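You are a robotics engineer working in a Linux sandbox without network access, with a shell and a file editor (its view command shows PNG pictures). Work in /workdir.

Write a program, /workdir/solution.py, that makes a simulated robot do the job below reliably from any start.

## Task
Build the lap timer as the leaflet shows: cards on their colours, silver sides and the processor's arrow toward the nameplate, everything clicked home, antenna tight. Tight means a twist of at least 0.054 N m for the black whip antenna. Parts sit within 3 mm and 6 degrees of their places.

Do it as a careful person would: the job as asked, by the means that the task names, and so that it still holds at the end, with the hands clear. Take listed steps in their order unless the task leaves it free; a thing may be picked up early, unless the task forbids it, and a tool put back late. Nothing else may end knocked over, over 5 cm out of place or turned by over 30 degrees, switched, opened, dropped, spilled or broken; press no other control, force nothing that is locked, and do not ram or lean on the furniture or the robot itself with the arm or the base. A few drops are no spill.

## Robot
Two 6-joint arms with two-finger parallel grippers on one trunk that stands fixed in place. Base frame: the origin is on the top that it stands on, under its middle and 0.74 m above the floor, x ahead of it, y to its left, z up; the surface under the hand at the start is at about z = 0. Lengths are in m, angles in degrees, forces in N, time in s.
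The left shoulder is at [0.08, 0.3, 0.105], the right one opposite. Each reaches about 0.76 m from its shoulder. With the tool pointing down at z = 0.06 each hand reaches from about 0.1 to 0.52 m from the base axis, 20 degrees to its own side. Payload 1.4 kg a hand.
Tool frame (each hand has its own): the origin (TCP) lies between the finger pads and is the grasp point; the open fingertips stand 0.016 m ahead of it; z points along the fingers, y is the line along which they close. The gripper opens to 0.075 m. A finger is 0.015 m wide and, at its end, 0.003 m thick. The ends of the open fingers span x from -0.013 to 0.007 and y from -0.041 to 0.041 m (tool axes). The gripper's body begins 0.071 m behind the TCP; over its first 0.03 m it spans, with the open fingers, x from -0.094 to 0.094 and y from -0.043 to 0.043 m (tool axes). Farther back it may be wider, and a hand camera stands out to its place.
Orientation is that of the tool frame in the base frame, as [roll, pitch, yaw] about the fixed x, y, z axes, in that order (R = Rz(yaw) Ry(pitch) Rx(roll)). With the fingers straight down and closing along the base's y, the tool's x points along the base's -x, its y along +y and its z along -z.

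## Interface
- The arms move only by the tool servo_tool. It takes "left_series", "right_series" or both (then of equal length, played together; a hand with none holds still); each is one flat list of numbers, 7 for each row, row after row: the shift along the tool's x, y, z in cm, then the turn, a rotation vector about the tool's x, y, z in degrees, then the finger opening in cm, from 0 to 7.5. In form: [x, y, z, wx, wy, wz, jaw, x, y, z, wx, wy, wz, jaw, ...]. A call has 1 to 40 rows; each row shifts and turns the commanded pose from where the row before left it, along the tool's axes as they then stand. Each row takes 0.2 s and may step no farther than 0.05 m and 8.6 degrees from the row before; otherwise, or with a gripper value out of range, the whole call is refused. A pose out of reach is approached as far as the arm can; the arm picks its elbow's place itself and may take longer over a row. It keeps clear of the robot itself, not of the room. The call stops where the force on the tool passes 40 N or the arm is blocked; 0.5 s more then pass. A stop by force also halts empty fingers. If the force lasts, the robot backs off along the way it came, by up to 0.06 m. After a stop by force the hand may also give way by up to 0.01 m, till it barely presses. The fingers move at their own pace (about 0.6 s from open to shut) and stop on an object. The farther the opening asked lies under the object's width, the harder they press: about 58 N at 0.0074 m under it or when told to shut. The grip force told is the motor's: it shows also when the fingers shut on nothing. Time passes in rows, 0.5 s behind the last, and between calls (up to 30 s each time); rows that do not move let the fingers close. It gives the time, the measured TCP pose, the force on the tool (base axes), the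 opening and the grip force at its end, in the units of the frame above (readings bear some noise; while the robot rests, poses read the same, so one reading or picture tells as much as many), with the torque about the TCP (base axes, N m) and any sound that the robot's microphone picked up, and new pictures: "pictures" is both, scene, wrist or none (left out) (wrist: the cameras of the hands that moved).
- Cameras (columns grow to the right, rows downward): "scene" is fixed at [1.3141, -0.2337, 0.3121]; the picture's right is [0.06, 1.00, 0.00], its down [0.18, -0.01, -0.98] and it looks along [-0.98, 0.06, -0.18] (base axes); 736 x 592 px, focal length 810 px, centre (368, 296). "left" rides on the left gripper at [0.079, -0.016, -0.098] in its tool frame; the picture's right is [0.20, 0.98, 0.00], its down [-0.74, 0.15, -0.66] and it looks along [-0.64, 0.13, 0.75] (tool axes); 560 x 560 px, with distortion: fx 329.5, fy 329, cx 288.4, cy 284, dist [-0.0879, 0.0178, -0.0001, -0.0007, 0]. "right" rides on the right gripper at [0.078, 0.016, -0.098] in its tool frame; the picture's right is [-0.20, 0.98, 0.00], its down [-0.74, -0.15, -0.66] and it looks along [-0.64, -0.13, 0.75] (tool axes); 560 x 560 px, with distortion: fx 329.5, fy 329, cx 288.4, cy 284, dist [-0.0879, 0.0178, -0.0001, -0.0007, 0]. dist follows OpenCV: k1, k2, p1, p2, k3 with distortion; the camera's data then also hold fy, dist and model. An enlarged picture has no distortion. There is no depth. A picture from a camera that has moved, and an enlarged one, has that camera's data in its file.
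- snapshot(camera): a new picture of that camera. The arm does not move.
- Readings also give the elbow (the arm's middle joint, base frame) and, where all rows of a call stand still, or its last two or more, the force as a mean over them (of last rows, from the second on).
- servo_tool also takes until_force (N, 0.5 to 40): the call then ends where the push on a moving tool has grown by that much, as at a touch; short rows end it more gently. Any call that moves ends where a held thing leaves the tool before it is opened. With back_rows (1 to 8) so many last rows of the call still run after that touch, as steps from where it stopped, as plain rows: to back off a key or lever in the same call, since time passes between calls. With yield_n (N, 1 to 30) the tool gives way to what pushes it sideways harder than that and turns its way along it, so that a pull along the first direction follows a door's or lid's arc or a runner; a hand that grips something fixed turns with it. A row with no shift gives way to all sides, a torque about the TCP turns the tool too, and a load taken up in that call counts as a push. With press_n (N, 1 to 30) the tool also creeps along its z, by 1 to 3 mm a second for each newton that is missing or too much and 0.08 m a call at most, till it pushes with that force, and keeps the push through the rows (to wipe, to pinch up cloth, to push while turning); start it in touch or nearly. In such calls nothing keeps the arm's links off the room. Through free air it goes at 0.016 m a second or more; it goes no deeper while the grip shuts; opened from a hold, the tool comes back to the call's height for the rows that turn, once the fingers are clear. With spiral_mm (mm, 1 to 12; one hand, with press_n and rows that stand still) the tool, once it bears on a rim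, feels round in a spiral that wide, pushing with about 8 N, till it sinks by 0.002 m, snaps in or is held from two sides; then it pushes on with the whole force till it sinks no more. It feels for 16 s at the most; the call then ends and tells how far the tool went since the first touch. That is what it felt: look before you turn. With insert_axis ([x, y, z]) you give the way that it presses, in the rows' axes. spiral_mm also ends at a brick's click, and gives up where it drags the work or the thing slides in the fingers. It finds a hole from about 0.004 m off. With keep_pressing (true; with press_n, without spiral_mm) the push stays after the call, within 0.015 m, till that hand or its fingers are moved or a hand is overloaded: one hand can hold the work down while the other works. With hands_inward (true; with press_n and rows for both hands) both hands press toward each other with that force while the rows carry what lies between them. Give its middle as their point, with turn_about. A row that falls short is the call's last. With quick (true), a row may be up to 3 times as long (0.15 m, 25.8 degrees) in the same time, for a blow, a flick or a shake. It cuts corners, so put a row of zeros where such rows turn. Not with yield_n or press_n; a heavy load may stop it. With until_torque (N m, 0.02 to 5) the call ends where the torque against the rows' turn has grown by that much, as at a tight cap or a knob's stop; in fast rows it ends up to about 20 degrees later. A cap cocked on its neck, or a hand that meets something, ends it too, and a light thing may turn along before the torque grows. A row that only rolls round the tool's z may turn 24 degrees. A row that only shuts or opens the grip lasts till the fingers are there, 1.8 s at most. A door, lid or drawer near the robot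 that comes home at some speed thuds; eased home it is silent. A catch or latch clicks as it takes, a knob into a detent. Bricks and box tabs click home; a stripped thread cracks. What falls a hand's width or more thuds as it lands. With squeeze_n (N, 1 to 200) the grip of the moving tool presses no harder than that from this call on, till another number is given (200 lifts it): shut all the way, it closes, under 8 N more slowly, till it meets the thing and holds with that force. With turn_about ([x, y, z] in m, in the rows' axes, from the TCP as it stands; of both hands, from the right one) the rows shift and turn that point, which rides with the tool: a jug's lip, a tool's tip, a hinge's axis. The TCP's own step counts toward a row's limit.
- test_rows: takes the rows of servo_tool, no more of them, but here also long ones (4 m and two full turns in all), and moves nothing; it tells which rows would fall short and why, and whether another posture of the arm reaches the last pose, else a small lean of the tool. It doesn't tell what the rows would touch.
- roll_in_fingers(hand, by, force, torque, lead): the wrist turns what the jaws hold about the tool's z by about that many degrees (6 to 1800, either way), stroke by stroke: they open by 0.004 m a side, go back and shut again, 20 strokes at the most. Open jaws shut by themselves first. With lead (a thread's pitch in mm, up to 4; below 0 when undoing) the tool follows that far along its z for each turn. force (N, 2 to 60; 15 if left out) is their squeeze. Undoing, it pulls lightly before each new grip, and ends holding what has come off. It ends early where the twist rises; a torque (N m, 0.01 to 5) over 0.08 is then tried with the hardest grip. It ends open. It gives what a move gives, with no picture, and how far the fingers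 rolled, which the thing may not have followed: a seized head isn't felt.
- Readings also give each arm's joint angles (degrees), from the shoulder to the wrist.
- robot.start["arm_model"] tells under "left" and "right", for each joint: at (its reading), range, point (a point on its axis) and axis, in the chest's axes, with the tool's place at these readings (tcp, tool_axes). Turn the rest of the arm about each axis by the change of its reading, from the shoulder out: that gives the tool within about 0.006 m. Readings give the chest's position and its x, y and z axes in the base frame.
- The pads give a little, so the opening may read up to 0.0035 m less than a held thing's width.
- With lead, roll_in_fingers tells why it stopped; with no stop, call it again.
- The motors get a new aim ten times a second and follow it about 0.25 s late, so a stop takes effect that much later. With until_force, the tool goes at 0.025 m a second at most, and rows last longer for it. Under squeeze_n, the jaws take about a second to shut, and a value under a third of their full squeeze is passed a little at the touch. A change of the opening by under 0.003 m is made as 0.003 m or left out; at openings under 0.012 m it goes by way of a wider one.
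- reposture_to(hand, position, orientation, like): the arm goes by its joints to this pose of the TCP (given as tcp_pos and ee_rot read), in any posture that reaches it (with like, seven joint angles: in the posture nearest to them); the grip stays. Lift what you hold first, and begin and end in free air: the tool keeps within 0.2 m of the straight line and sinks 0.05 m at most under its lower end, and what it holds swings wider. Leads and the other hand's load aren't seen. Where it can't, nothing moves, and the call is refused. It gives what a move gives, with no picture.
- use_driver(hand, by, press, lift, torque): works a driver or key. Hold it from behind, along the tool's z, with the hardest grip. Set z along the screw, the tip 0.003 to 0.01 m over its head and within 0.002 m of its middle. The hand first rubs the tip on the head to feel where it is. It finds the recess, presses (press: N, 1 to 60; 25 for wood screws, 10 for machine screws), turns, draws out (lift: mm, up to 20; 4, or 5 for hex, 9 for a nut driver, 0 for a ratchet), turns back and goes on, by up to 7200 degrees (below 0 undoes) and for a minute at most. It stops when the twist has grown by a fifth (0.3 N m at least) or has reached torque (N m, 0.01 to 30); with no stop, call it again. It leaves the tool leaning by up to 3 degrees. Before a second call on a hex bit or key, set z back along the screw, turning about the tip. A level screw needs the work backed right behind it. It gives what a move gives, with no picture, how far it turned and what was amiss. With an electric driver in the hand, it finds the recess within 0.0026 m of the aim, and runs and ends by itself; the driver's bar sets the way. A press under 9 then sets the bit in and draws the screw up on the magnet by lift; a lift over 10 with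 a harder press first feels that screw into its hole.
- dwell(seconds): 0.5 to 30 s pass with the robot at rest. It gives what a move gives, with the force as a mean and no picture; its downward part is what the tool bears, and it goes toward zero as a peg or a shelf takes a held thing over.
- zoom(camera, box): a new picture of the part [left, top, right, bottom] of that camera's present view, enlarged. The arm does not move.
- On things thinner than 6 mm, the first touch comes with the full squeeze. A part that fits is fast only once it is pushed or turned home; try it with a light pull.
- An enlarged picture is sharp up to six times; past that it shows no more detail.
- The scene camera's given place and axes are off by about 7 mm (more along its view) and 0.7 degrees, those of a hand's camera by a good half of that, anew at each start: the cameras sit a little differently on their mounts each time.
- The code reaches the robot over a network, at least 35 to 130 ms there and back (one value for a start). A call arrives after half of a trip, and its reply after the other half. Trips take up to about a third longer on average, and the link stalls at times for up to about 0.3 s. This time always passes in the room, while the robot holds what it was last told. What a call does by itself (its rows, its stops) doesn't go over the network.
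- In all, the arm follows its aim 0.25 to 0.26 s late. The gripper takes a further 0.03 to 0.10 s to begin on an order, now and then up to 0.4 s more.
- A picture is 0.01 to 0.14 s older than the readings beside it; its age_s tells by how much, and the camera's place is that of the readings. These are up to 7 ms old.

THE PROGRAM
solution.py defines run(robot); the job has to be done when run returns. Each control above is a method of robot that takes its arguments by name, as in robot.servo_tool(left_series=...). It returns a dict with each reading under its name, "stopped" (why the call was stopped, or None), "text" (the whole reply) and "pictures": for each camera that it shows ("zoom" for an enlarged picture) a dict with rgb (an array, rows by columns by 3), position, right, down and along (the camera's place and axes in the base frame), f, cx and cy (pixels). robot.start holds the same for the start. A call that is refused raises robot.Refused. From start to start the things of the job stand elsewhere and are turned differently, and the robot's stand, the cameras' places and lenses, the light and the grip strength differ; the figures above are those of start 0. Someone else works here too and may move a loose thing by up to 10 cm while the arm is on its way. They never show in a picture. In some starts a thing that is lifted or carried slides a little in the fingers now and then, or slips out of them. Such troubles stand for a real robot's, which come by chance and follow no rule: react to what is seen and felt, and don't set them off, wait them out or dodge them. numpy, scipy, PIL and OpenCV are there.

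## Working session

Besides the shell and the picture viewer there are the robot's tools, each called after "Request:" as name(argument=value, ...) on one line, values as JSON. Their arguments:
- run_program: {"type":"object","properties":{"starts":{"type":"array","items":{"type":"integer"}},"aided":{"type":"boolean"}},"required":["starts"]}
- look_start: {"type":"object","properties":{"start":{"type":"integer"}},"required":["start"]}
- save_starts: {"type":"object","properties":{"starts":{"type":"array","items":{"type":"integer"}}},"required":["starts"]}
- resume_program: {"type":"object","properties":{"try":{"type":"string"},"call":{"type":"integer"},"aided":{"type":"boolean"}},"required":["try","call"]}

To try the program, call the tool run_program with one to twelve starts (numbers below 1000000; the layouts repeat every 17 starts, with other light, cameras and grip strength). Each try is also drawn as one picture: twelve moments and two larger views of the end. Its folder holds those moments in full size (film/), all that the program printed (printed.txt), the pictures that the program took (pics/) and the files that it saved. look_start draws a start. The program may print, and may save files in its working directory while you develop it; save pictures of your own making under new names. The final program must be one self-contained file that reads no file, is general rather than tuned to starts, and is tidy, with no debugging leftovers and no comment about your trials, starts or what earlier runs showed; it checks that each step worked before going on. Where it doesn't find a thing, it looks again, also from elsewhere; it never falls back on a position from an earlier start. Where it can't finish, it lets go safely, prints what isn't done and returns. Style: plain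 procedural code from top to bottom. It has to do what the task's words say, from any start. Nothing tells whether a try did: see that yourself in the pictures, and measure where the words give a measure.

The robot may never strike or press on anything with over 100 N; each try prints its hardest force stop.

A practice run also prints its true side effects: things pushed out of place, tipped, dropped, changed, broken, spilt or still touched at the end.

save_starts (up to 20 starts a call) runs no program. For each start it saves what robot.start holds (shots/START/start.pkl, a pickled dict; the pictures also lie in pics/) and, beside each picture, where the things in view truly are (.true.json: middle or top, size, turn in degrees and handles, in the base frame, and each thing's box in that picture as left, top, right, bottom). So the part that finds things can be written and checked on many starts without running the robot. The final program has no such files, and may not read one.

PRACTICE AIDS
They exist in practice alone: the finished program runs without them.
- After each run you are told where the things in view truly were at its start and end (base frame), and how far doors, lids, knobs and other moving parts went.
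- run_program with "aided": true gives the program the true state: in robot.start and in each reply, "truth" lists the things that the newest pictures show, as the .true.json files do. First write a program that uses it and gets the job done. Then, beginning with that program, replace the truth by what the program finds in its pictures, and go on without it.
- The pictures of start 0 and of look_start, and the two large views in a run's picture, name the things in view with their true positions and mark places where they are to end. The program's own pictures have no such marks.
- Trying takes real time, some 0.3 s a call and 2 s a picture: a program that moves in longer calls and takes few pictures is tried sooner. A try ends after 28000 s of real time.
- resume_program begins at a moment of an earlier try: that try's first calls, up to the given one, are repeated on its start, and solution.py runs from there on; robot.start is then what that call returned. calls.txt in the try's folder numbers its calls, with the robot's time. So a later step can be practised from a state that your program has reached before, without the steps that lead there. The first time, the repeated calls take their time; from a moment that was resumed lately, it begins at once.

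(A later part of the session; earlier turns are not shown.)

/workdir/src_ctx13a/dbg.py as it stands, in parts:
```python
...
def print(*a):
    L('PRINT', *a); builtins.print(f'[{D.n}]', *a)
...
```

Request:
run_program(starts=[119,120,121,122,123,124,125,126,127,128,129,130], aided=false)

```text
start 119: the program ran to its end; ended at 681 s after 538 calls; force stops 0; side effects: none; picture: runs/044_start119/film.png
truly, at the start (base frame, m): timer base middle [0.485, -0.108, 0.015], turned 91.0 degrees; red receiver card middle [0.234, -0.11, 0.025], turned -2.0 degrees; blue receiver card middle [0.334, -0.113, 0.025], turned -2.0 degrees; green receiver card middle [0.284, -0.111, 0.025], turned -2.0 degrees; yellow receiver card middle [0.184, -0.108, 0.025], turned -2.0 degrees; purple processor board middle [0.33, -0.183, 0.01], turned -152.0 degrees; clear cover middle [0.678, -0.165, 0.035], turned 176.0 degrees; orange log stick middle [0.269, -0.028, 0.03], turned 6.0 degrees; black whip antenna middle [0.207, -0.035, 0.059], turned 96.0 degrees; leaflet middle [0.461, 0.162, 0.133], turned 6.0 degrees; receiver stand middle [0.259, -0.11, 0.007], turned -2.0 degrees; small parts stand middle [0.274, -0.027, 0.009], turned 6.0 degrees; hex driver middle [0.126, 0.52, 0.009], turned 180.0 degrees; hex driver middle [0.126, 0.56, 0.009], turned 180.0 degrees
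truly, at the end (base frame, m): timer base middle [0.343, -0.295, 0.015], turned 50.0 degrees; red receiver card middle [0.283, -0.336, 0.042], turned 50.0 degrees; blue receiver card middle [0.313, -0.301, 0.042], turned 49.0 degrees; green receiver card middle [0.312, -0.361, 0.042], turned 49.0 degrees; yellow receiver card middle [0.342, -0.326, 0.042], turned 49.0 degrees; purple processor board middle [0.36, -0.276, 0.034], turned 49.0 degrees; clear cover middle [0.328, -0.313, 0.051], turned -130.0 degrees; orange log stick middle [0.415, -0.25, 0.04], turned 50.0 degrees; black whip antenna middle [0.377, -0.218, 0.072], turned 142.0 degrees; leaflet middle [0.461, 0.162, 0.133], turned 6.0 degrees; receiver stand middle [0.258, -0.111, 0.007], turned -2.0 degrees; hex driver middle [0.126, 0.52, 0.009], turned 180.0 degrees; small parts stand middle [0.274, -0.029, 0.009], turned 6.0 degrees; hex driver middle [0.126, 0.56, 0.009], turned 180.0 degrees
The red card is home.
The blue card is home.
The yellow card is home.
The green card is home.
The processor is home.
The cover is home.
The log stick is home.
The antenna is home.
The lap timer is built.

start 120: the program ran to its end; ended at 700 s after 525 calls; force stops 0; side effects: none; picture: runs/044_start120/film.png
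truly, at the start (base frame, m): timer base middle [0.567, -0.139, 0.015], turned 69.0 degrees; red receiver card middle [0.216, -0.172, 0.025], turned 11.0 degrees; blue receiver card middle [0.314, -0.154, 0.025], turned 11.0 degrees; green receiver card middle [0.265, -0.163, 0.025], turned 11.0 degrees; yellow receiver card middle [0.167, -0.181, 0.025], turned 11.0 degrees; purple processor board middle [0.355, -0.043, 0.014], turned -40.0 degrees; clear cover middle [0.808, -0.15, 0.035], turned -23.0 degrees; orange log stick middle [0.26, 0.0, 0.03], turned -1.0 degrees; black whip antenna middle [0.197, 0.001, 0.059], turned 89.0 degrees; leaflet middle [0.51, 0.166, 0.133], turned 1.0 degrees; receiver stand middle [0.24, -0.167, 0.007], turned 11.0 degrees; small parts stand middle [0.265, 0.0, 0.009], turned -1.0 degrees
truly, at the end (base frame, m): timer base middle [0.353, -0.287, 0.015], turned 55.0 degrees; red receiver card middle [0.297, -0.333, 0.042], turned 55.0 degrees; blue receiver card middle [0.324, -0.295, 0.042], turned 54.0 degrees; green receiver card middle [0.328, -0.355, 0.042], turned 54.0 degrees; yellow receiver card middle [0.354, -0.318, 0.042], turned 55.0 degrees; purple processor board middle [0.368, -0.266, 0.034], turned 54.0 degrees; clear cover middle [0.34, -0.306, 0.051], turned 54.0 degrees; orange log stick middle [0.421, -0.236, 0.04], turned 55.0 degrees; black whip antenna middle [0.38, -0.207, 0.072], turned 151.0 degrees; leaflet middle [0.51, 0.166, 0.133], turned 1.0 degrees; receiver stand middle [0.238, -0.166, 0.007], turned 10.0 degrees; small parts stand middle [0.265, -0.001, 0.009], turned -1.0 degrees
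The red card is home.
The blue card is home.
The yellow card is home.
The green card is home.
The processor is home.
The cover is home.
The log stick is home.
The antenna is home.
The lap timer is built.

start 121: the program ran to its end; ended at 746 s after 555 calls; force stops 0; side effects: none; picture: runs/044_start121/film.png
truly, at the start (base frame, m): timer base middle [0.556, -0.188, 0.015], turned -95.0 degrees; red receiver card middle [0.22, -0.141, 0.025], turned -38.0 degrees; blue receiver card middle [0.298, -0.203, 0.025], turned -38.0 degrees; green receiver card middle [0.259, -0.172, 0.025], turned -38.0 degrees; yellow receiver card middle [0.18, -0.11, 0.025], turned -38.0 degrees; purple processor board middle [0.131, 0.009, 0.01], turned -78.0 degrees; clear cover middle [0.771, 0.002, 0.035], turned -179.0 degrees; orange log stick middle [0.309, 0.014, 0.03], turned -3.0 degrees; black whip antenna middle [0.246, 0.019, 0.059], turned 87.0 degrees; leaflet middle [0.408, 0.19, 0.133], turned 12.0 degrees; receiver stand middle [0.239, -0.156, 0.007], turned -38.0 degrees; small parts stand middle [0.314, 0.014, 0.009], turned -4.0 degrees
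truly, at the end (base frame, m): timer base middle [0.44, -0.229, 0.015], turned -98.0 degrees; red receiver card middle [0.468, -0.163, 0.043], turned -97.0 degrees; blue receiver card middle [0.462, -0.208, 0.042], turned -98.0 degrees; green receiver card middle [0.431, -0.157, 0.042], turned -98.0 degrees; yellow receiver card middle [0.425, -0.202, 0.042], turned -98.0 degrees; purple processor board middle [0.437, -0.255, 0.034], turned -98.0 degrees; clear cover middle [0.443, -0.206, 0.051], turned -98.0 degrees; orange log stick middle [0.404, -0.306, 0.04], turned -97.0 degrees; black whip antenna middle [0.453, -0.312, 0.072], turned -1.0 degrees; leaflet middle [0.408, 0.19, 0.133], turned 12.0 degrees; receiver stand middle [0.239, -0.157, 0.007], turned -38.0 degrees; small parts stand middle [0.314, 0.014, 0.009], turned -4.0 degrees
The red card is home.
The blue card is home.
The yellow card is home.
The green card is home.
The processor is home.
The cover is home.
The log stick is home.
The antenna is home.
The lap timer is built.

start 122: the program ran to its end; ended at 703 s after 500 calls; force stops 0; side effects: none; picture: runs/044_start122/film.png
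truly, at the start (base frame, m): timer base middle [0.277, -0.2, 0.015], turned -179.0 degrees; red receiver card middle [0.149, 0.066, 0.025], turned -65.0 degrees; blue receiver card middle [0.192, -0.025, 0.025], turned -65.0 degrees; green receiver card middle [0.17, 0.02, 0.025], turned -65.0 degrees; yellow receiver card middle [0.128, 0.111, 0.025], turned -65.0 degrees; purple processor board middle [0.396, -0.082, 0.01], turned -161.0 degrees; clear cover middle [0.196, -0.448, 0.035], turned -84.0 degrees; orange log stick middle [0.319, 0.134, 0.03], turned -86.0 degrees; black whip antenna middle [0.314, 0.197, 0.059], turned 4.0 degrees; small parts stand middle [0.319, 0.129, 0.009], turned -86.0 degrees; leaflet middle [0.552, -0.126, 0.133], turned -85.0 degrees; receiver stand middle [0.16, 0.043, 0.007], turned -65.0 degrees; wire reel middle [0.63, -0.62, 0.013], turned -10.0 degrees
truly, at the end (base frame, m): timer base middle [0.299, -0.184, 0.015], turned 159.0 degrees; red receiver card middle [0.358, -0.227, 0.043], turned 159.0 degrees; blue receiver card middle [0.315, -0.211, 0.042], turned 159.0 degrees; green receiver card middle [0.371, -0.192, 0.042], turned 159.0 degrees; yellow receiver card middle [0.329, -0.175, 0.042], turned 159.0 degrees; purple processor board middle [0.275, -0.175, 0.034], turned 159.0 degrees; clear cover middle [0.321, -0.193, 0.051], turned -21.0 degrees; orange log stick middle [0.234, -0.131, 0.04], turned 160.0 degrees; black whip antenna middle [0.215, -0.178, 0.072], turned -106.0 degrees; small parts stand middle [0.318, 0.129, 0.009], turned -86.0 degrees; receiver stand middle [0.16, 0.043, 0.007], turned -65.0 degrees; leaflet middle [0.552, -0.126, 0.133], turned -85.0 degrees
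The red card is home.
The blue card is home.
The yellow card is home.
The green card is home.
The processor is home.
The cover is home.
The log stick is home.
The antenna is home.
The lap timer is built.

start 123: the program ran to its end; ended at 694 s after 552 calls; force stops 0; side effects: none; picture: runs/044_start123/film.png
truly, at the start (base frame, m): timer base middle [0.552, -0.232, 0.015], turned -110.0 degrees; red receiver card middle [0.275, -0.204, 0.025], turned 2.0 degrees; blue receiver card middle [0.375, -0.201, 0.025], turned 2.0 degrees; green receiver card middle [0.325, -0.202, 0.025], turned 2.0 degrees; yellow receiver card middle [0.225, -0.205, 0.025], turned 2.0 degrees; purple processor board middle [0.506, -0.057, 0.01], turned 84.0 degrees; clear cover middle [0.774, -0.128, 0.035], turned -49.0 degrees; orange log stick middle [0.33, -0.011, 0.03], turned -12.0 degrees; black whip antenna middle [0.268, 0.003, 0.059], turned 78.0 degrees; receiver stand middle [0.3, -0.203, 0.007], turned 2.0 degrees; hex driver middle [0.126, 0.48, 0.009], turned -179.0 degrees; hex driver middle [0.126, 0.52, 0.009], turned 180.0 degrees; hex driver middle [0.126, 0.56, 0.009], turned 180.0 degrees; leaflet middle [0.53, 0.229, 0.133], turned -2.0 degrees; small parts stand middle [0.334, -0.012, 0.009], turned -12.0 degrees
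truly, at the end (base frame, m): timer base middle [0.325, -0.323, 0.015], turned 9.0 degrees; red receiver card middle [0.253, -0.316, 0.042], turned 10.0 degrees; blue receiver card middle [0.298, -0.308, 0.042], turned 10.0 degrees; green receiver card middle [0.259, -0.353, 0.042], turned 9.0 degrees; yellow receiver card middle [0.304, -0.346, 0.042], turned 9.0 degrees; purple processor board middle [0.35, -0.319, 0.034], turned 9.0 degrees; clear cover middle [0.302, -0.327, 0.051], turned -171.0 degrees; orange log stick middle [0.409, -0.336, 0.04], turned 10.0 degrees; black whip antenna middle [0.401, -0.287, 0.072], turned 106.0 degrees; hex driver middle [0.126, 0.48, 0.009], turned -179.0 degrees; hex driver middle [0.126, 0.52, 0.009], turned 180.0 degrees; hex driver middle [0.126, 0.56, 0.009], turned 180.0 degrees; receiver stand middle [0.299, -0.203, 0.007], turned 2.0 degrees; leaflet middle [0.53, 0.229, 0.133], turned -2.0 degrees; small parts stand middle [0.334, -0.012, 0.009], turned -12.0 degrees
truly, parts that move: electric screwdriver chuck turns from 0 (shut) to 360 (open) degrees: -0 at the start, -0 to -0 on the way, -0 at the end
The red card is home.
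The blue card is home.
The yellow card is home.
The green card is home.
The processor is home.
The cover is home.
The log stick is home.
The antenna is home.
The lap timer is built.

start 124: the program ran to its end; ended at 746 s after 549 calls; force stops 0; side effects: none; picture: runs/044_start124/film.png
truly, at the start (base frame, m): timer base middle [0.475, -0.076, 0.015], turned 76.0 degrees; red receiver card middle [0.221, -0.184, 0.025], turned 13.0 degrees; blue receiver card middle [0.319, -0.161, 0.025], turned 13.0 degrees; green receiver card middle [0.27, -0.172, 0.025], turned 13.0 degrees; yellow receiver card middle [0.173, -0.196, 0.025], turned 13.0 degrees; purple processor board middle [0.292, 0.028, 0.013], turned 138.0 degrees; clear cover middle [0.74, -0.047, 0.035], turned -135.0 degrees; orange log stick middle [0.21, 0.002, 0.03], turned -19.0 degrees; black whip antenna middle [0.151, 0.022, 0.059], turned 71.0 degrees; receiver stand middle [0.246, -0.178, 0.007], turned 13.0 degrees; leaflet middle [0.618, 0.217, 0.133], turned -12.0 degrees; small parts stand middle [0.215, 0.001, 0.009], turned -19.0 degrees
truly, at the end (base frame, m): timer base middle [0.351, -0.283, 0.015], turned 29.0 degrees; red receiver card middle [0.281, -0.3, 0.042], turned 29.0 degrees; blue receiver card middle [0.321, -0.277, 0.042], turned 28.0 degrees; green receiver card middle [0.299, -0.333, 0.042], turned 29.0 degrees; yellow receiver card middle [0.339, -0.311, 0.042], turned 29.0 degrees; purple processor board middle [0.374, -0.27, 0.034], turned 29.0 degrees; clear cover middle [0.331, -0.294, 0.051], turned -151.0 degrees; orange log stick middle [0.435, -0.267, 0.04], turned 29.0 degrees; black whip antenna middle [0.411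, -0.223, 0.072], turned 123.0 degrees; receiver stand middle [0.244, -0.179, 0.007], turned 13.0 degrees; leaflet middle [0.618, 0.217, 0.133], turned -12.0 degrees; small parts stand middle [0.215, 0.0, 0.009], turned -19.0 degrees
truly, parts that move: electric screwdriver chuck turns from 0 (shut) to 360 (open) degrees: -0 at the start, -0 to -0 on the way, -0 at the end
The red card is home.
The blue card is home.
The yellow card is home.
The green card is home.
The processor is home.
The cover is home.
The log stick is home.
The antenna is home.
The lap timer is built.

start 125: the program ran to its end; ended at 759 s after 545 calls; force stops 0; side effects: none; picture: runs/044_start125/film.png
truly, at the start (base frame, m): timer base middle [0.451, -0.111, 0.015], turned -47.0 degrees; red receiver card middle [0.183, -0.078, 0.025], turned -18.0 degrees; blue receiver card middle [0.278, -0.109, 0.025], turned -18.0 degrees; green receiver card middle [0.23, -0.093, 0.025], turned -18.0 degrees; yellow receiver card middle [0.135, -0.062, 0.025], turned -18.0 degrees; purple processor board middle [0.218, 0.195, 0.01], turned 99.0 degrees; clear cover middle [0.759, 0.055, 0.035], turned 175.0 degrees; orange log stick middle [0.188, 0.028, 0.03], turned -6.0 degrees; black whip antenna middle [0.126, 0.035, 0.059], turned 84.0 degrees; leaflet middle [0.545, 0.274, 0.133], turned 10.0 degrees; receiver stand middle [0.206, -0.086, 0.007], turned -18.0 degrees; small parts stand middle [0.193, 0.028, 0.009], turned -6.0 degrees
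truly, at the end (base frame, m): timer base middle [0.36, -0.25, 0.015], turned -95.0 degrees; red receiver card middle [0.386, -0.183, 0.042], turned -95.0 degrees; blue receiver card middle [0.381, -0.228, 0.042], turned -95.0 degrees; green receiver card middle [0.348, -0.179, 0.042], turned -95.0 degrees; yellow receiver card middle [0.344, -0.224, 0.042], turned -95.0 degrees; purple processor board middle [0.358, -0.276, 0.034], turned -94.0 degrees; clear cover middle [0.362, -0.227, 0.051], turned -95.0 degrees; orange log stick middle [0.327, -0.328, 0.04], turned -95.0 degrees; black whip antenna middle [0.377, -0.333, 0.072], turned -6.0 degrees; leaflet middle [0.545, 0.274, 0.133], turned 10.0 degrees; receiver stand middle [0.206, -0.086, 0.007], turned -18.0 degrees; small parts stand middle [0.193, 0.03, 0.009], turned -5.0 degrees
truly, parts that move: electric screwdriver chuck turns from 0 (shut) to 360 (open) degrees: -0 at the start, -0 to -0 on the way, -0 at the end
The red card is home.
The blue card is home.
The yellow card is home.
The green card is home.
The processor is home.
The cover is home.
The log stick is home.
The antenna is home.
The lap timer is built.

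start 126: the program ran to its end; ended at 690 s after 552 calls; force stops 0; side effects: none; picture: runs/044_start126/film.png
truly, at the start (base frame, m): timer base middle [0.745, -0.085, 0.015], turned 45.0 degrees; red receiver card middle [0.271, -0.148, 0.025], turned -14.0 degrees; blue receiver card middle [0.368, -0.172, 0.025], turned -14.0 degrees; green receiver card middle [0.319, -0.16, 0.025], turned -14.0 degrees; yellow receiver card middle [0.222, -0.136, 0.025], turned -14.0 degrees; purple processor board middle [0.114, 0.076, 0.01], turned 76.0 degrees; clear cover middle [0.496, -0.211, 0.035], turned -129.0 degrees; orange log stick middle [0.295, -0.025, 0.03], turned 12.0 degrees; black whip antenna middle [0.233, -0.039, 0.059], turned 102.0 degrees; leaflet middle [0.507, 0.192, 0.133], turned 9.0 degrees; receiver stand middle [0.295, -0.154, 0.007], turned -14.0 degrees; small parts stand middle [0.3, -0.024, 0.009], turned 12.0 degrees
truly, at the end (base frame, m): timer base middle [0.333, -0.323, 0.015], turned 17.0 degrees; red receiver card middle [0.261, -0.325, 0.042], turned 17.0 degrees; blue receiver card middle [0.305, -0.312, 0.042], turned 16.0 degrees; green receiver card middle [0.272, -0.362, 0.042], turned 17.0 degrees; yellow receiver card middle [0.316, -0.348, 0.042], turned 17.0 degrees; purple processor board middle [0.358, -0.315, 0.034], turned 17.0 degrees; clear cover middle [0.311, -0.33, 0.051], turned -163.0 degrees; orange log stick middle [0.419, -0.324, 0.04], turned 17.0 degrees; black whip antenna middle [0.404, -0.276, 0.072], turned 111.0 degrees; leaflet middle [0.507, 0.192, 0.133], turned 9.0 degrees; receiver stand middle [0.294, -0.155, 0.007], turned -14.0 degrees; small parts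 stand middle [0.3, -0.024, 0.009], turned 12.0 degrees
The red card is home.
The blue card is home.
The yellow card is home.
The green card is home.
processor: the processor is not where it was
The processor is home.
The cover is home.
The log stick is home.
The antenna is home.
The lap timer is built.

start 127: the program ran to its end; ended at 729 s after 556 calls; force stops 0; side effects: none; picture: runs/044_start127/film.png
truly, at the start (base frame, m): timer base middle [0.494, 0.046, 0.015], turned -5.0 degrees; red receiver card middle [0.256, -0.198, 0.025], turned 27.0 degrees; blue receiver card middle [0.345, -0.152, 0.025], turned 27.0 degrees; green receiver card middle [0.301, -0.175, 0.025], turned 27.0 degrees; yellow receiver card middle [0.212, -0.222, 0.025], turned 27.0 degrees; purple processor board middle [0.442, -0.124, 0.01], turned 20.0 degrees; clear cover middle [0.534, -0.133, 0.035], turned 83.0 degrees; orange log stick middle [0.252, -0.022, 0.03], turned 4.0 degrees; black whip antenna middle [0.19, -0.026, 0.059], turned 94.0 degrees; receiver stand middle [0.278, -0.187, 0.007], turned 27.0 degrees; hex driver middle [0.126, 0.48, 0.009], turned -179.0 degrees; hex driver middle [0.126, 0.52, 0.009], turned 180.0 degrees; hex driver middle [0.126, 0.56, 0.009], turned 180.0 degrees; leaflet middle [0.576, 0.24, 0.133], turned 1.0 degrees; small parts stand middle [0.257, -0.021, 0.009], turned 4.0 degrees
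truly, at the end (base frame, m): timer base middle [0.333, -0.297, 0.015], turned 39.0 degrees; red receiver card middle [0.267, -0.325, 0.042], turned 39.0 degrees; blue receiver card middle [0.302, -0.297, 0.042], turned 38.0 degrees; green receiver card middle [0.29, -0.355, 0.042], turned 38.0 degrees; yellow receiver card middle [0.326, -0.327, 0.042], turned 39.0 degrees; purple processor board middle [0.353, -0.281, 0.034], turned 39.0 degrees; clear cover middle [0.315, -0.311, 0.051], turned 38.0 degrees; orange log stick middle [0.412, -0.267, 0.04], turned 40.0 degrees; black whip antenna middle [0.381, -0.228, 0.072], turned 130.0 degrees; hex driver middle [0.126, 0.48, 0.009], turned -179.0 degrees; hex driver middle [0.126, 0.52, 0.009], turned 180.0 degrees; hex driver middle [0.126, 0.56, 0.009], turned 180.0 degrees; receiver stand middle [0.277, -0.187, 0.007], turned 27.0 degrees; leaflet middle [0.576, 0.24, 0.133], turned 1.0 degrees; small parts stand middle [0.257, -0.022, 0.009], turned 4.0 degrees
truly, parts that move: electric screwdriver chuck turns from 0 (shut) to 360 (open) degrees: -0 at the start, -0 to -0 on the way, -0 at the end
The red card is home.
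The blue card is home.
The yellow card is home.
The green card is home.
The processor is home.
The cover is home.
The log stick is home.
The antenna is home.
The lap timer is built.

start 128: the program ran to its end; ended at 705 s after 528 calls; force stops 0; side effects: none; picture: runs/044_start128/film.png
truly, at the start (base frame, m): timer base middle [0.506, -0.045, 0.015], turned 180.0 degrees; red receiver card middle [0.211, -0.153, 0.025], turned 18.0 degrees; blue receiver card middle [0.306, -0.122, 0.025], turned 18.0 degrees; green receiver card middle [0.258, -0.137, 0.025], turned 18.0 degrees; yellow receiver card middle [0.163, -0.169, 0.025], turned 18.0 degrees; purple processor board middle [0.365, 0.079, 0.01], turned 0.0 degrees; clear cover middle [0.768, 0.018, 0.035], turned -99.0 degrees; orange log stick middle [0.181, 0.017, 0.03], turned -6.0 degrees; black whip antenna middle [0.118, 0.023, 0.059], turned 84.0 degrees; receiver stand middle [0.235, -0.145, 0.007], turned 18.0 degrees; leaflet middle [0.549, 0.289, 0.133], turned 6.0 degrees; small parts stand middle [0.186, 0.016, 0.009], turned -6.0 degrees
truly, at the end (base frame, m): timer base middle [0.382, -0.267, 0.015], turned 88.0 degrees; red receiver card middle [0.361, -0.336, 0.042], turned 88.0 degrees; blue receiver card middle [0.362, -0.291, 0.042], turned 88.0 degrees; green receiver card middle [0.399, -0.338, 0.042], turned 88.0 degrees; yellow receiver card middle [0.4, -0.292, 0.042], turned 89.0 degrees; purple processor board middle [0.383, -0.241, 0.034], turned 88.0 degrees; clear cover middle [0.381, -0.29, 0.051], turned -92.0 degrees; orange log stick middle [0.411, -0.188, 0.04], turned 88.0 degrees; black whip antenna middle [0.361,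 -0.186, 0.072], turned -175.0 degrees; leaflet middle [0.549, 0.289, 0.133], turned 6.0 degrees; receiver stand middle [0.234, -0.145, 0.007], turned 18.0 degrees; small parts stand middle [0.186, 0.016, 0.009], turned -6.0 degrees
truly, parts that move: electric screwdriver chuck turns from 0 (shut) to 360 (open) degrees: -0 at the start, -0 to -0 on the way, -0 at the end
The red card is home.
The blue card is home.
The yellow card is home.
The green card is home.
The processor is home.
The cover is home.
The log stick is home.
antenna: the antenna does not look to be home
The antenna is home.
The lap timer is built.

start 129: the program ran to its end; ended at 659 s after 513 calls; force stops 0; side effects: none; picture: runs/044_start129/film.png
truly, at the start (base frame, m): timer base middle [0.467, 0.031, 0.015], turned 10.0 degrees; red receiver card middle [0.301, -0.133, 0.025], turned 30.0 degrees; blue receiver card middle [0.388, -0.083, 0.025], turned 30.0 degrees; green receiver card middle [0.344, -0.108, 0.025], turned 30.0 degrees; yellow receiver card middle [0.258, -0.158, 0.025], turned 30.0 degrees; purple processor board middle [0.482, -0.122, 0.01], turned -83.0 degrees; clear cover middle [0.695, -0.113, 0.035], turned -50.0 degrees; orange log stick middle [0.203, 0.082, 0.03], turned 36.0 degrees; black whip antenna middle [0.152, 0.045, 0.059], turned 126.0 degrees; receiver stand middle [0.323, -0.12, 0.007], turned 30.0 degrees; leaflet middle [0.586, 0.27, 0.133], turned 11.0 degrees; small parts stand middle [0.207, 0.085, 0.009], turned 36.0 degrees
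truly, at the end (base frame, m): timer base middle [0.181, -0.063, 0.015], turned 10.0 degrees; blue receiver card middle [0.154, -0.048, 0.042], turned 10.0 degrees; green receiver card middle [0.115, -0.094, 0.042], turned 10.0 degrees; yellow receiver card middle [0.161, -0.086, 0.042], turned 10.0 degrees; purple processor board middle [0.206, -0.058, 0.034], turned 10.0 degrees; clear cover middle [0.158, -0.067, 0.051], turned -170.0 degrees; orange log stick middle [0.265, -0.074, 0.04], turned 11.0 degrees; black whip antenna middle [0.256, -0.025, 0.072], turned 100.0 degrees; leaflet middle [0.586, 0.27, 0.133], turned 11.0 degrees; small parts stand middle [0.207, 0.085, 0.009], turned 36.0 degrees; receiver stand middle [0.322, -0.121, 0.007], turned 30.0 degrees
truly, parts that move: electric screwdriver chuck turns from 0 (shut) to 360 (open) degrees: -0 at the start, -0 to -0 on the way, -0 at the end
The red card is home.
The blue card is home.
The yellow card is home.
The green card is home.
The processor is home.
The cover is home.
The log stick is home.
The antenna is home.
The lap timer is built.

start 130: the program ran to its end; ended at 653 s after 467 calls; force stops 0; side effects: none; picture: runs/044_start130/film.png
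truly, at the start (base frame, m): timer base middle [0.288, -0.185, 0.015], turned -114.0 degrees; red receiver card middle [0.103, 0.069, 0.025], turned -82.0 degrees; blue receiver card middle [0.116, -0.03, 0.025], turned -82.0 degrees; green receiver card middle [0.109, 0.02, 0.025], turned -82.0 degrees; yellow receiver card middle [0.096, 0.119, 0.025], turned -82.0 degrees; purple processor board middle [0.291, -0.017, 0.01], turned -161.0 degrees; clear cover middle [0.181, -0.527, 0.035], turned -53.0 degrees; orange log stick middle [0.35, 0.126, 0.03], turned -84.0 degrees; black whip antenna middle [0.343, 0.189, 0.059], turned 6.0 degrees; leaflet middle [0.546, -0.197, 0.133], turned -83.0 degrees; small parts stand middle [0.35, 0.121, 0.009], turned -84.0 degrees; receiver stand middle [0.106, 0.045, 0.007], turned -82.0 degrees; wire reel middle [0.63, -0.62, 0.013], turned -10.0 degrees
truly, at the end (base frame, m): timer base middle [0.29, -0.187, 0.015], turned -113.0 degrees; red receiver card middle [0.335, -0.13, 0.042], turned -113.0 degrees; blue receiver card middle [0.317, -0.172, 0.042], turned -113.0 degrees; green receiver card middle [0.3, -0.115, 0.042], turned -113.0 degrees; yellow receiver card middle [0.282, -0.157, 0.042], turned -113.0 degrees; purple processor board middle [0.28, -0.211, 0.034], turned -113.0 degrees; clear cover middle [0.299, -0.166, 0.051], turned 67.0 degrees; orange log stick middle [0.235, -0.252, 0.04], turned -114.0 degrees; black whip antenna middle [0.281, -0.271, 0.072], turned -20.0 degrees; small parts stand middle [0.349, 0.121, 0.009], turned -83.0 degrees; leaflet middle [0.546, -0.197, 0.133], turned -83.0 degrees; receiver stand middle [0.106, 0.044, 0.007], turned -82.0 degrees
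The red card is home.
The blue card is home.
The yellow card is home.
The green card is home.
The processor is home.
The cover is home.
The log stick is home.
The antenna is home.
The lap timer is built.
```

```bash
cd /workdir; ls runs/044_start129; ls runs/044_start129/film; head -5 runs/044_start129/calls.txt | cut -c1-300; tail -30 runs/044_start129/calls.txt | cut -c1-260; cat tab.py | head -40
```

```text
calls.txt
film
film.png
pics
printed.txt
solution.py
00_0s.png
01_25s.png
02_60s.png
03_84s.png
04_125s.png
05_153s.png
06_216s.png
07_270s.png
08_372s.png
09_462s.png
10_605s.png
11_659s.png
1 2.3 s servo_tool
2 3.3 s servo_tool
3 3.4 s zoom
4 5.9 s servo_tool
5 6.9 s servo_tool
484 604.5 s servo_tool
485 610.0 s servo_tool
486 610.1 s zoom
487 611.8 s servo_tool
488 611.9 s zoom
489 613.6 s servo_tool
490 619.4 s servo_tool
491 620.4 s servo_tool
492 625.8 s servo_tool
493 626.0 s zoom
494 627.7 s servo_tool
495 627.8 s zoom
496 629.5 s servo_tool
497 635.2 s servo_tool
498 636.2 s servo_tool
499 640.0 s servo_tool
500 640.2 s zoom
501 641.8 s servo_tool
502 642.0 s zoom
503 643.6 s servo_tool
504 643.7 s zoom
505 645.4 s servo_tool
506 646.8 s servo_tool
507 647.9 s servo_tool
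508 649.9 s servo_tool
509 650.0 s zoom
510 650.5 s zoom
511 651.7 s servo_tool
512 658.3 s servo_tool
513 659.3 s servo_tool
import json,pickle,numpy as np
for s in range(17):
    t=json.load(open(f'shots/{s}/pics/000_scene.true.json'))
    st=pickle.load(open(f'shots/{s}/start.pkl','rb'))
    p=st['pictures']['scene']
    print('==',s,'cam',p['position'],p['along'],p['f'],p['rgb'].shape, 'R',st['right_tcp_pos'],'L',st['left_tcp_pos'], st['pictures']['right']['f'])
    for th in t['things']:
        print('   %-24s'%th['name'],th['centre'],th['size'],th['yaw'],th['tilt'],th['foot_top_z'],{k:v for k,v in th.items() if k not in('name','centre','size','yaw','tilt','foot_top_z','box')})
```

View /workdir/runs/044_start129/film.png

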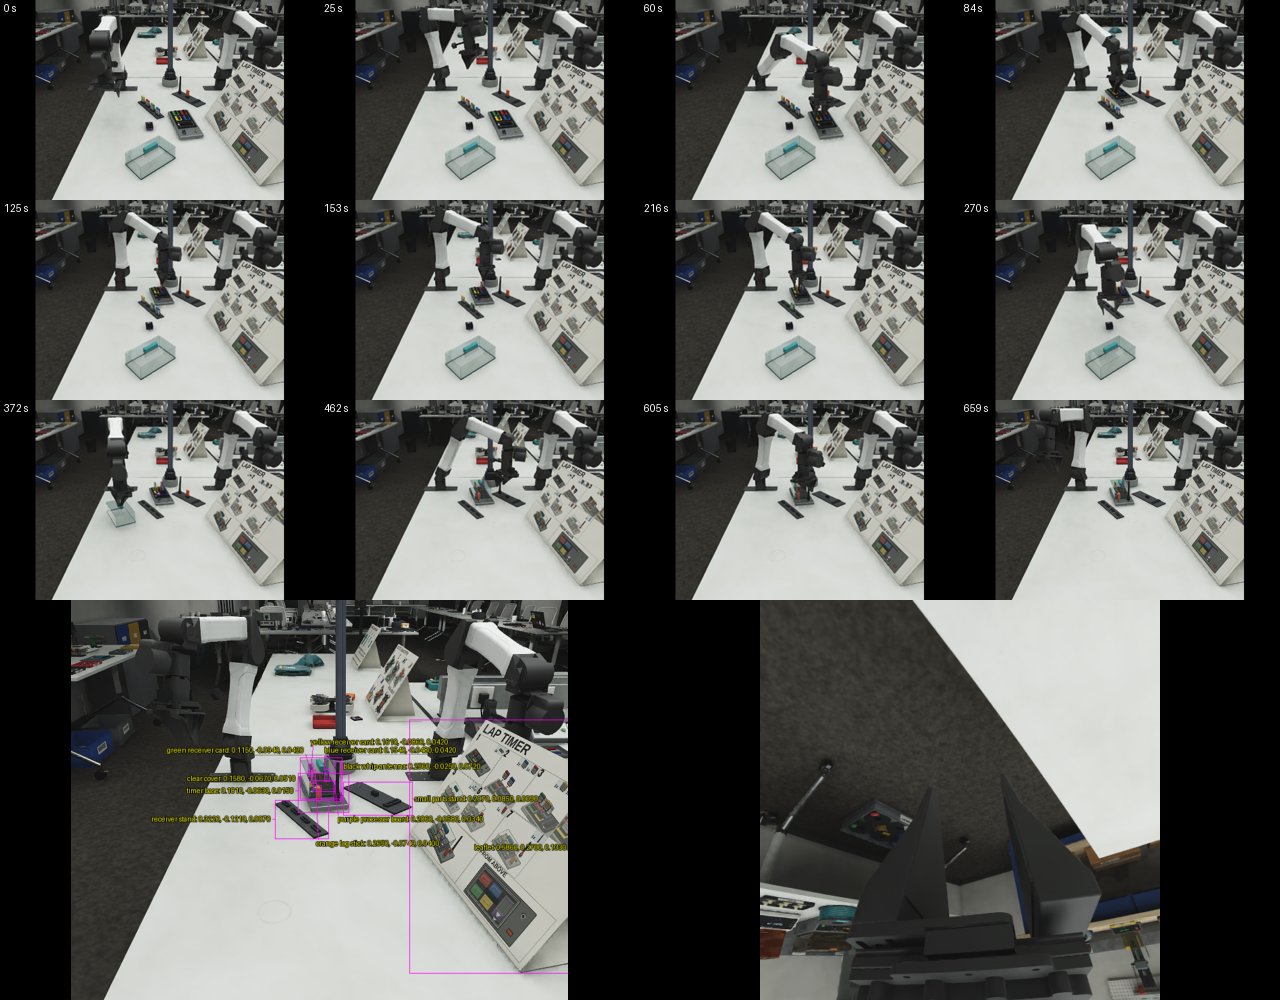

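```bash
cd /workdir; cat > dev/chk044.py <<'E'
import numpy as np
# true end poses of batch 044: base, red, blue, green, yellow, processor, cover, stick, antenna (x,y,z,yaw)
R={
119:[(.343,-.295,.015,50),(.283,-.336,.042,50),(.313,-.301,.042,49),(.312,-.361,.042,49),(.342,-.326,.042,49),(.36,-.276,.034,49),(.328,-.313,.051,-130),(.415,-.25,.04,50),(.377,-.218,.072,142)],
120:[(.353,-.287,.015,55),(.297,-.333,.042,55),(.324,-.295,.042,54),(.328,-.355,.042,54),(.354,-.318,.042,55),(.368,-.266,.034,54),(.34,-.306,.051,54),(.421,-.236,.04,55),(.38,-.207,.072,151)],
121:[(.44,-.229,.015,-98),(.468,-.163,.043,-97),(.462,-.208,.042,-98),(.431,-.157,.042,-98),(.425,-.202,.042,-98),(.437,-.255,.034,-98),(.443,-.206,.051,-98),(.404,-.306,.04,-97),(.453,-.312,.072,-1)],
122:[(.299,-.184,.015,159),(.358,-.227,.043,159),(.315,-.211,.042,159),(.371,-.192,.042,159),(.329,-.175,.042,159),(.275,-.175,.034,159),(.321,-.193,.051,-21),(.234,-.131,.04,160),(.215,-.178,.072,-106)],
123:[(.325,-.323,.015,9),(.253,-.316,.042,10),(.298,-.308,.042,10),(.259,-.353,.042,9),(.304,-.346,.042,9),(.35,-.319,.034,9),(.302,-.327,.051,-171),(.409,-.336,.04,10),(.401,-.287,.072,106)],
124:[(.351,-.283,.015,29),(.281,-.3,.042,29),(.321,-.277,.042,28),(.299,-.333,.042,29),(.339,-.311,.042,29),(.374,-.27,.034,29),(.331,-.294,.051,-151),(.435,-.267,.04,29),(.411,-.223,.072,123)],
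125:[(.36,-.25,.015,-95),(.386,-.183,.042,-95),(.381,-.228,.042,-95),(.348,-.179,.042,-95),(.344,-.224,.042,-95),(.358,-.276,.034,-94),(.362,-.227,.051,-95),(.327,-.328,.04,-95),(.377,-.333,.072,-6)],
126:[(.333,-.323,.015,17),(.261,-.325,.042,17),(.305,-.312,.042,16),(.272,-.362,.042,17),(.316,-.348,.042,17),(.358,-.315,.034,17),(.311,-.33,.051,-163),(.419,-.324,.04,17),(.404,-.276,.072,111)],
127:[(.333,-.297,.015,39),(.267,-.325,.042,39),(.302,-.297,.042,38),(.29,-.355,.042,38),(.326,-.327,.042,39),(.353,-.281,.034,39),(.315,-.311,.051,38),(.412,-.267,.04,40),(.381,-.228,.072,130)],
128:[(.382,-.267,.015,88),(.361,-.336,.042,88),(.362,-.291,.042,88),(.399,-.338,.042,88),(.4,-.292,.042,89),(.383,-.241,.034,88),(.381,-.29,.051,-92),(.411,-.188,.04,88),(.361,-.186,.072,-175)],
129:[(.181,-.063,.015,10),None,(.154,-.048,.042,10),(.115,-.094,.042,10),(.161,-.086,.042,10),(.206,-.058,.034,10),(.158,-.067,.051,-170),(.265,-.074,.04,11),(.256,-.025,.072,100)],
130:[(.29,-.187,.015,-113),(.335,-.13,.042,-113),(.317,-.172,.042,-113),(.3,-.115,.042,-113),(.282,-.157,.042,-113),(.28,-.211,.034,-113),(.299,-.166,.051,67),(.235,-.252,.04,-114),(.281,-.271,.072,-20)]}
S=np.array([(-70,19,42.4),(-24,19,42.4),(-70,-19,42.4),(-24,-19,42.4),(26,0,34),(-23,0,51),(81.1,-26,40),(81.1,24.1,72)])
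for s,r in R.items():
    b=r[0]; a=np.radians(b[3]); M=np.array([[np.cos(a),np.sin(a)],[-np.sin(a),np.cos(a)]]); d=[];y=[]
    for i,p in enumerate(r[1:]):
        if p is None: continue
        d.append(np.linalg.norm(np.r_[M@(np.array(p[:2])-b[:2]),p[2]]*1000-S[i]))
        if i<7: y.append(abs((p[3]-b[3]+(90 if i==5 else 180))%(180 if i==5 else 360)-(90 if i==5 else 180)))
    print(s,'worst offset %.1f mm'%max(d),'worst turn',max(y),'antenna turn on base',(r[8][3]-b[3])%360)
E
python3 dev/chk044.py; ls runs/044_start129/pics | tail -12; ls runs/044_start129/pics | wc -l
```

```text
119 worst offset 1.0 mm worst turn 1 antenna turn on base 92
120 worst offset 1.0 mm worst turn 1 antenna turn on base 96
121 worst offset 1.1 mm worst turn 1 antenna turn on base 97
122 worst offset 1.4 mm worst turn 1 antenna turn on base 95
123 worst offset 0.9 mm worst turn 1 antenna turn on base 97
124 worst offset 1.1 mm worst turn 1 antenna turn on base 94
125 worst offset 1.5 mm worst turn 1 antenna turn on base 89
126 worst offset 0.9 mm worst turn 1 antenna turn on base 94
127 worst offset 1.4 mm worst turn 1 antenna turn on base 91
128 worst offset 1.2 mm worst turn 1 antenna turn on base 97
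129 worst offset 0.8 mm worst turn 1 antenna turn on base 90
130 worst offset 0.8 mm worst turn 1 antenna turn on base 93
544_zoom.json
544_zoom.png
550_zoom.json
550_zoom.png
552_zoom.json
552_zoom.png
554_zoom.json
554_zoom.png
559_zoom.json
559_zoom.png
560_zoom.json
560_zoom.png
386
```

```bash
cd /workdir; python3 - <<'E'
import cv2,glob,numpy as np,re
def n(f): return int(re.findall(r'(\d+)_zoom',f)[0])
fs=sorted(glob.glob('runs/044_start129/pics/*_zoom.png'),key=n)
print([n(f) for f in fs])
pick=[fs[i] for i in (45,58,70,84,100,104,140,-2)]
ims=[cv2.putText(cv2.resize(cv2.imread(f),(400,400)),str(n(f)),(4,20),0,.7,(255,0,255),2) for f in pick]
cv2.imwrite('pics/c129.png',np.vstack([np.hstack(ims[:4]),np.hstack(ims[4:])]))
ims=[]
for s in range(119,131):
    fs=sorted(glob.glob(f'runs/044_start{s}/pics/*_zoom.png'),key=n)
    ims.append(cv2.putText(cv2.resize(cv2.imread(fs[-2]),(400,400)),str(s),(4,20),0,.7,(255,0,255),2))
cv2.imwrite('pics/c044.png',np.vstack([np.hstack(ims[i:i+4]) for i in (0,4,8)]))
E
```

```text
[3, 7, 8, 9, 10, 11, 12, 14, 15, 18, 19, 21, 22, 23, 24, 28, 29, 30, 31, 35, 36, 37, 40, 42, 43, 44, 47, 48, 49, 53, 54, 58, 62, 64, 66, 69, 97, 102, 103, 105, 107, 112, 117, 118, 120, 122, 125, 127, 129, 137, 138, 143, 144, 147, 149, 153, 159, 160, 162, 165, 167, 169, 171, 180, 181, 186, 187, 189, 192, 196, 201, 202, 204, 206, 208, 210, 212, 215, 224, 225, 229, 230, 232, 235, 237, 241, 247, 248, 250, 252, 254, 256, 258, 267, 268, 273, 275, 277, 281, 287, 288, 290, 292, 294, 296, 298, 300, 310, 311, 317, 319, 321, 323, 325, 327, 332, 337, 345, 350, 352, 354, 356, 361, 366, 367, 369, 371, 373, 375, 384, 385, 390, 391, 393, 396, 400, 405, 406, 408, 410, 412, 414, 416, 426, 427, 432, 433, 435, 437, 440, 444, 449, 450, 452, 454, 456, 458, 460, 462, 464, 468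, 472, 473, 478, 479, 481, 483, 489, 491, 493, 498, 500, 506, 508, 510, 516, 518, 520, 522, 527, 529, 535, 537, 542, 544, 550, 552, 554, 559, 560]
```

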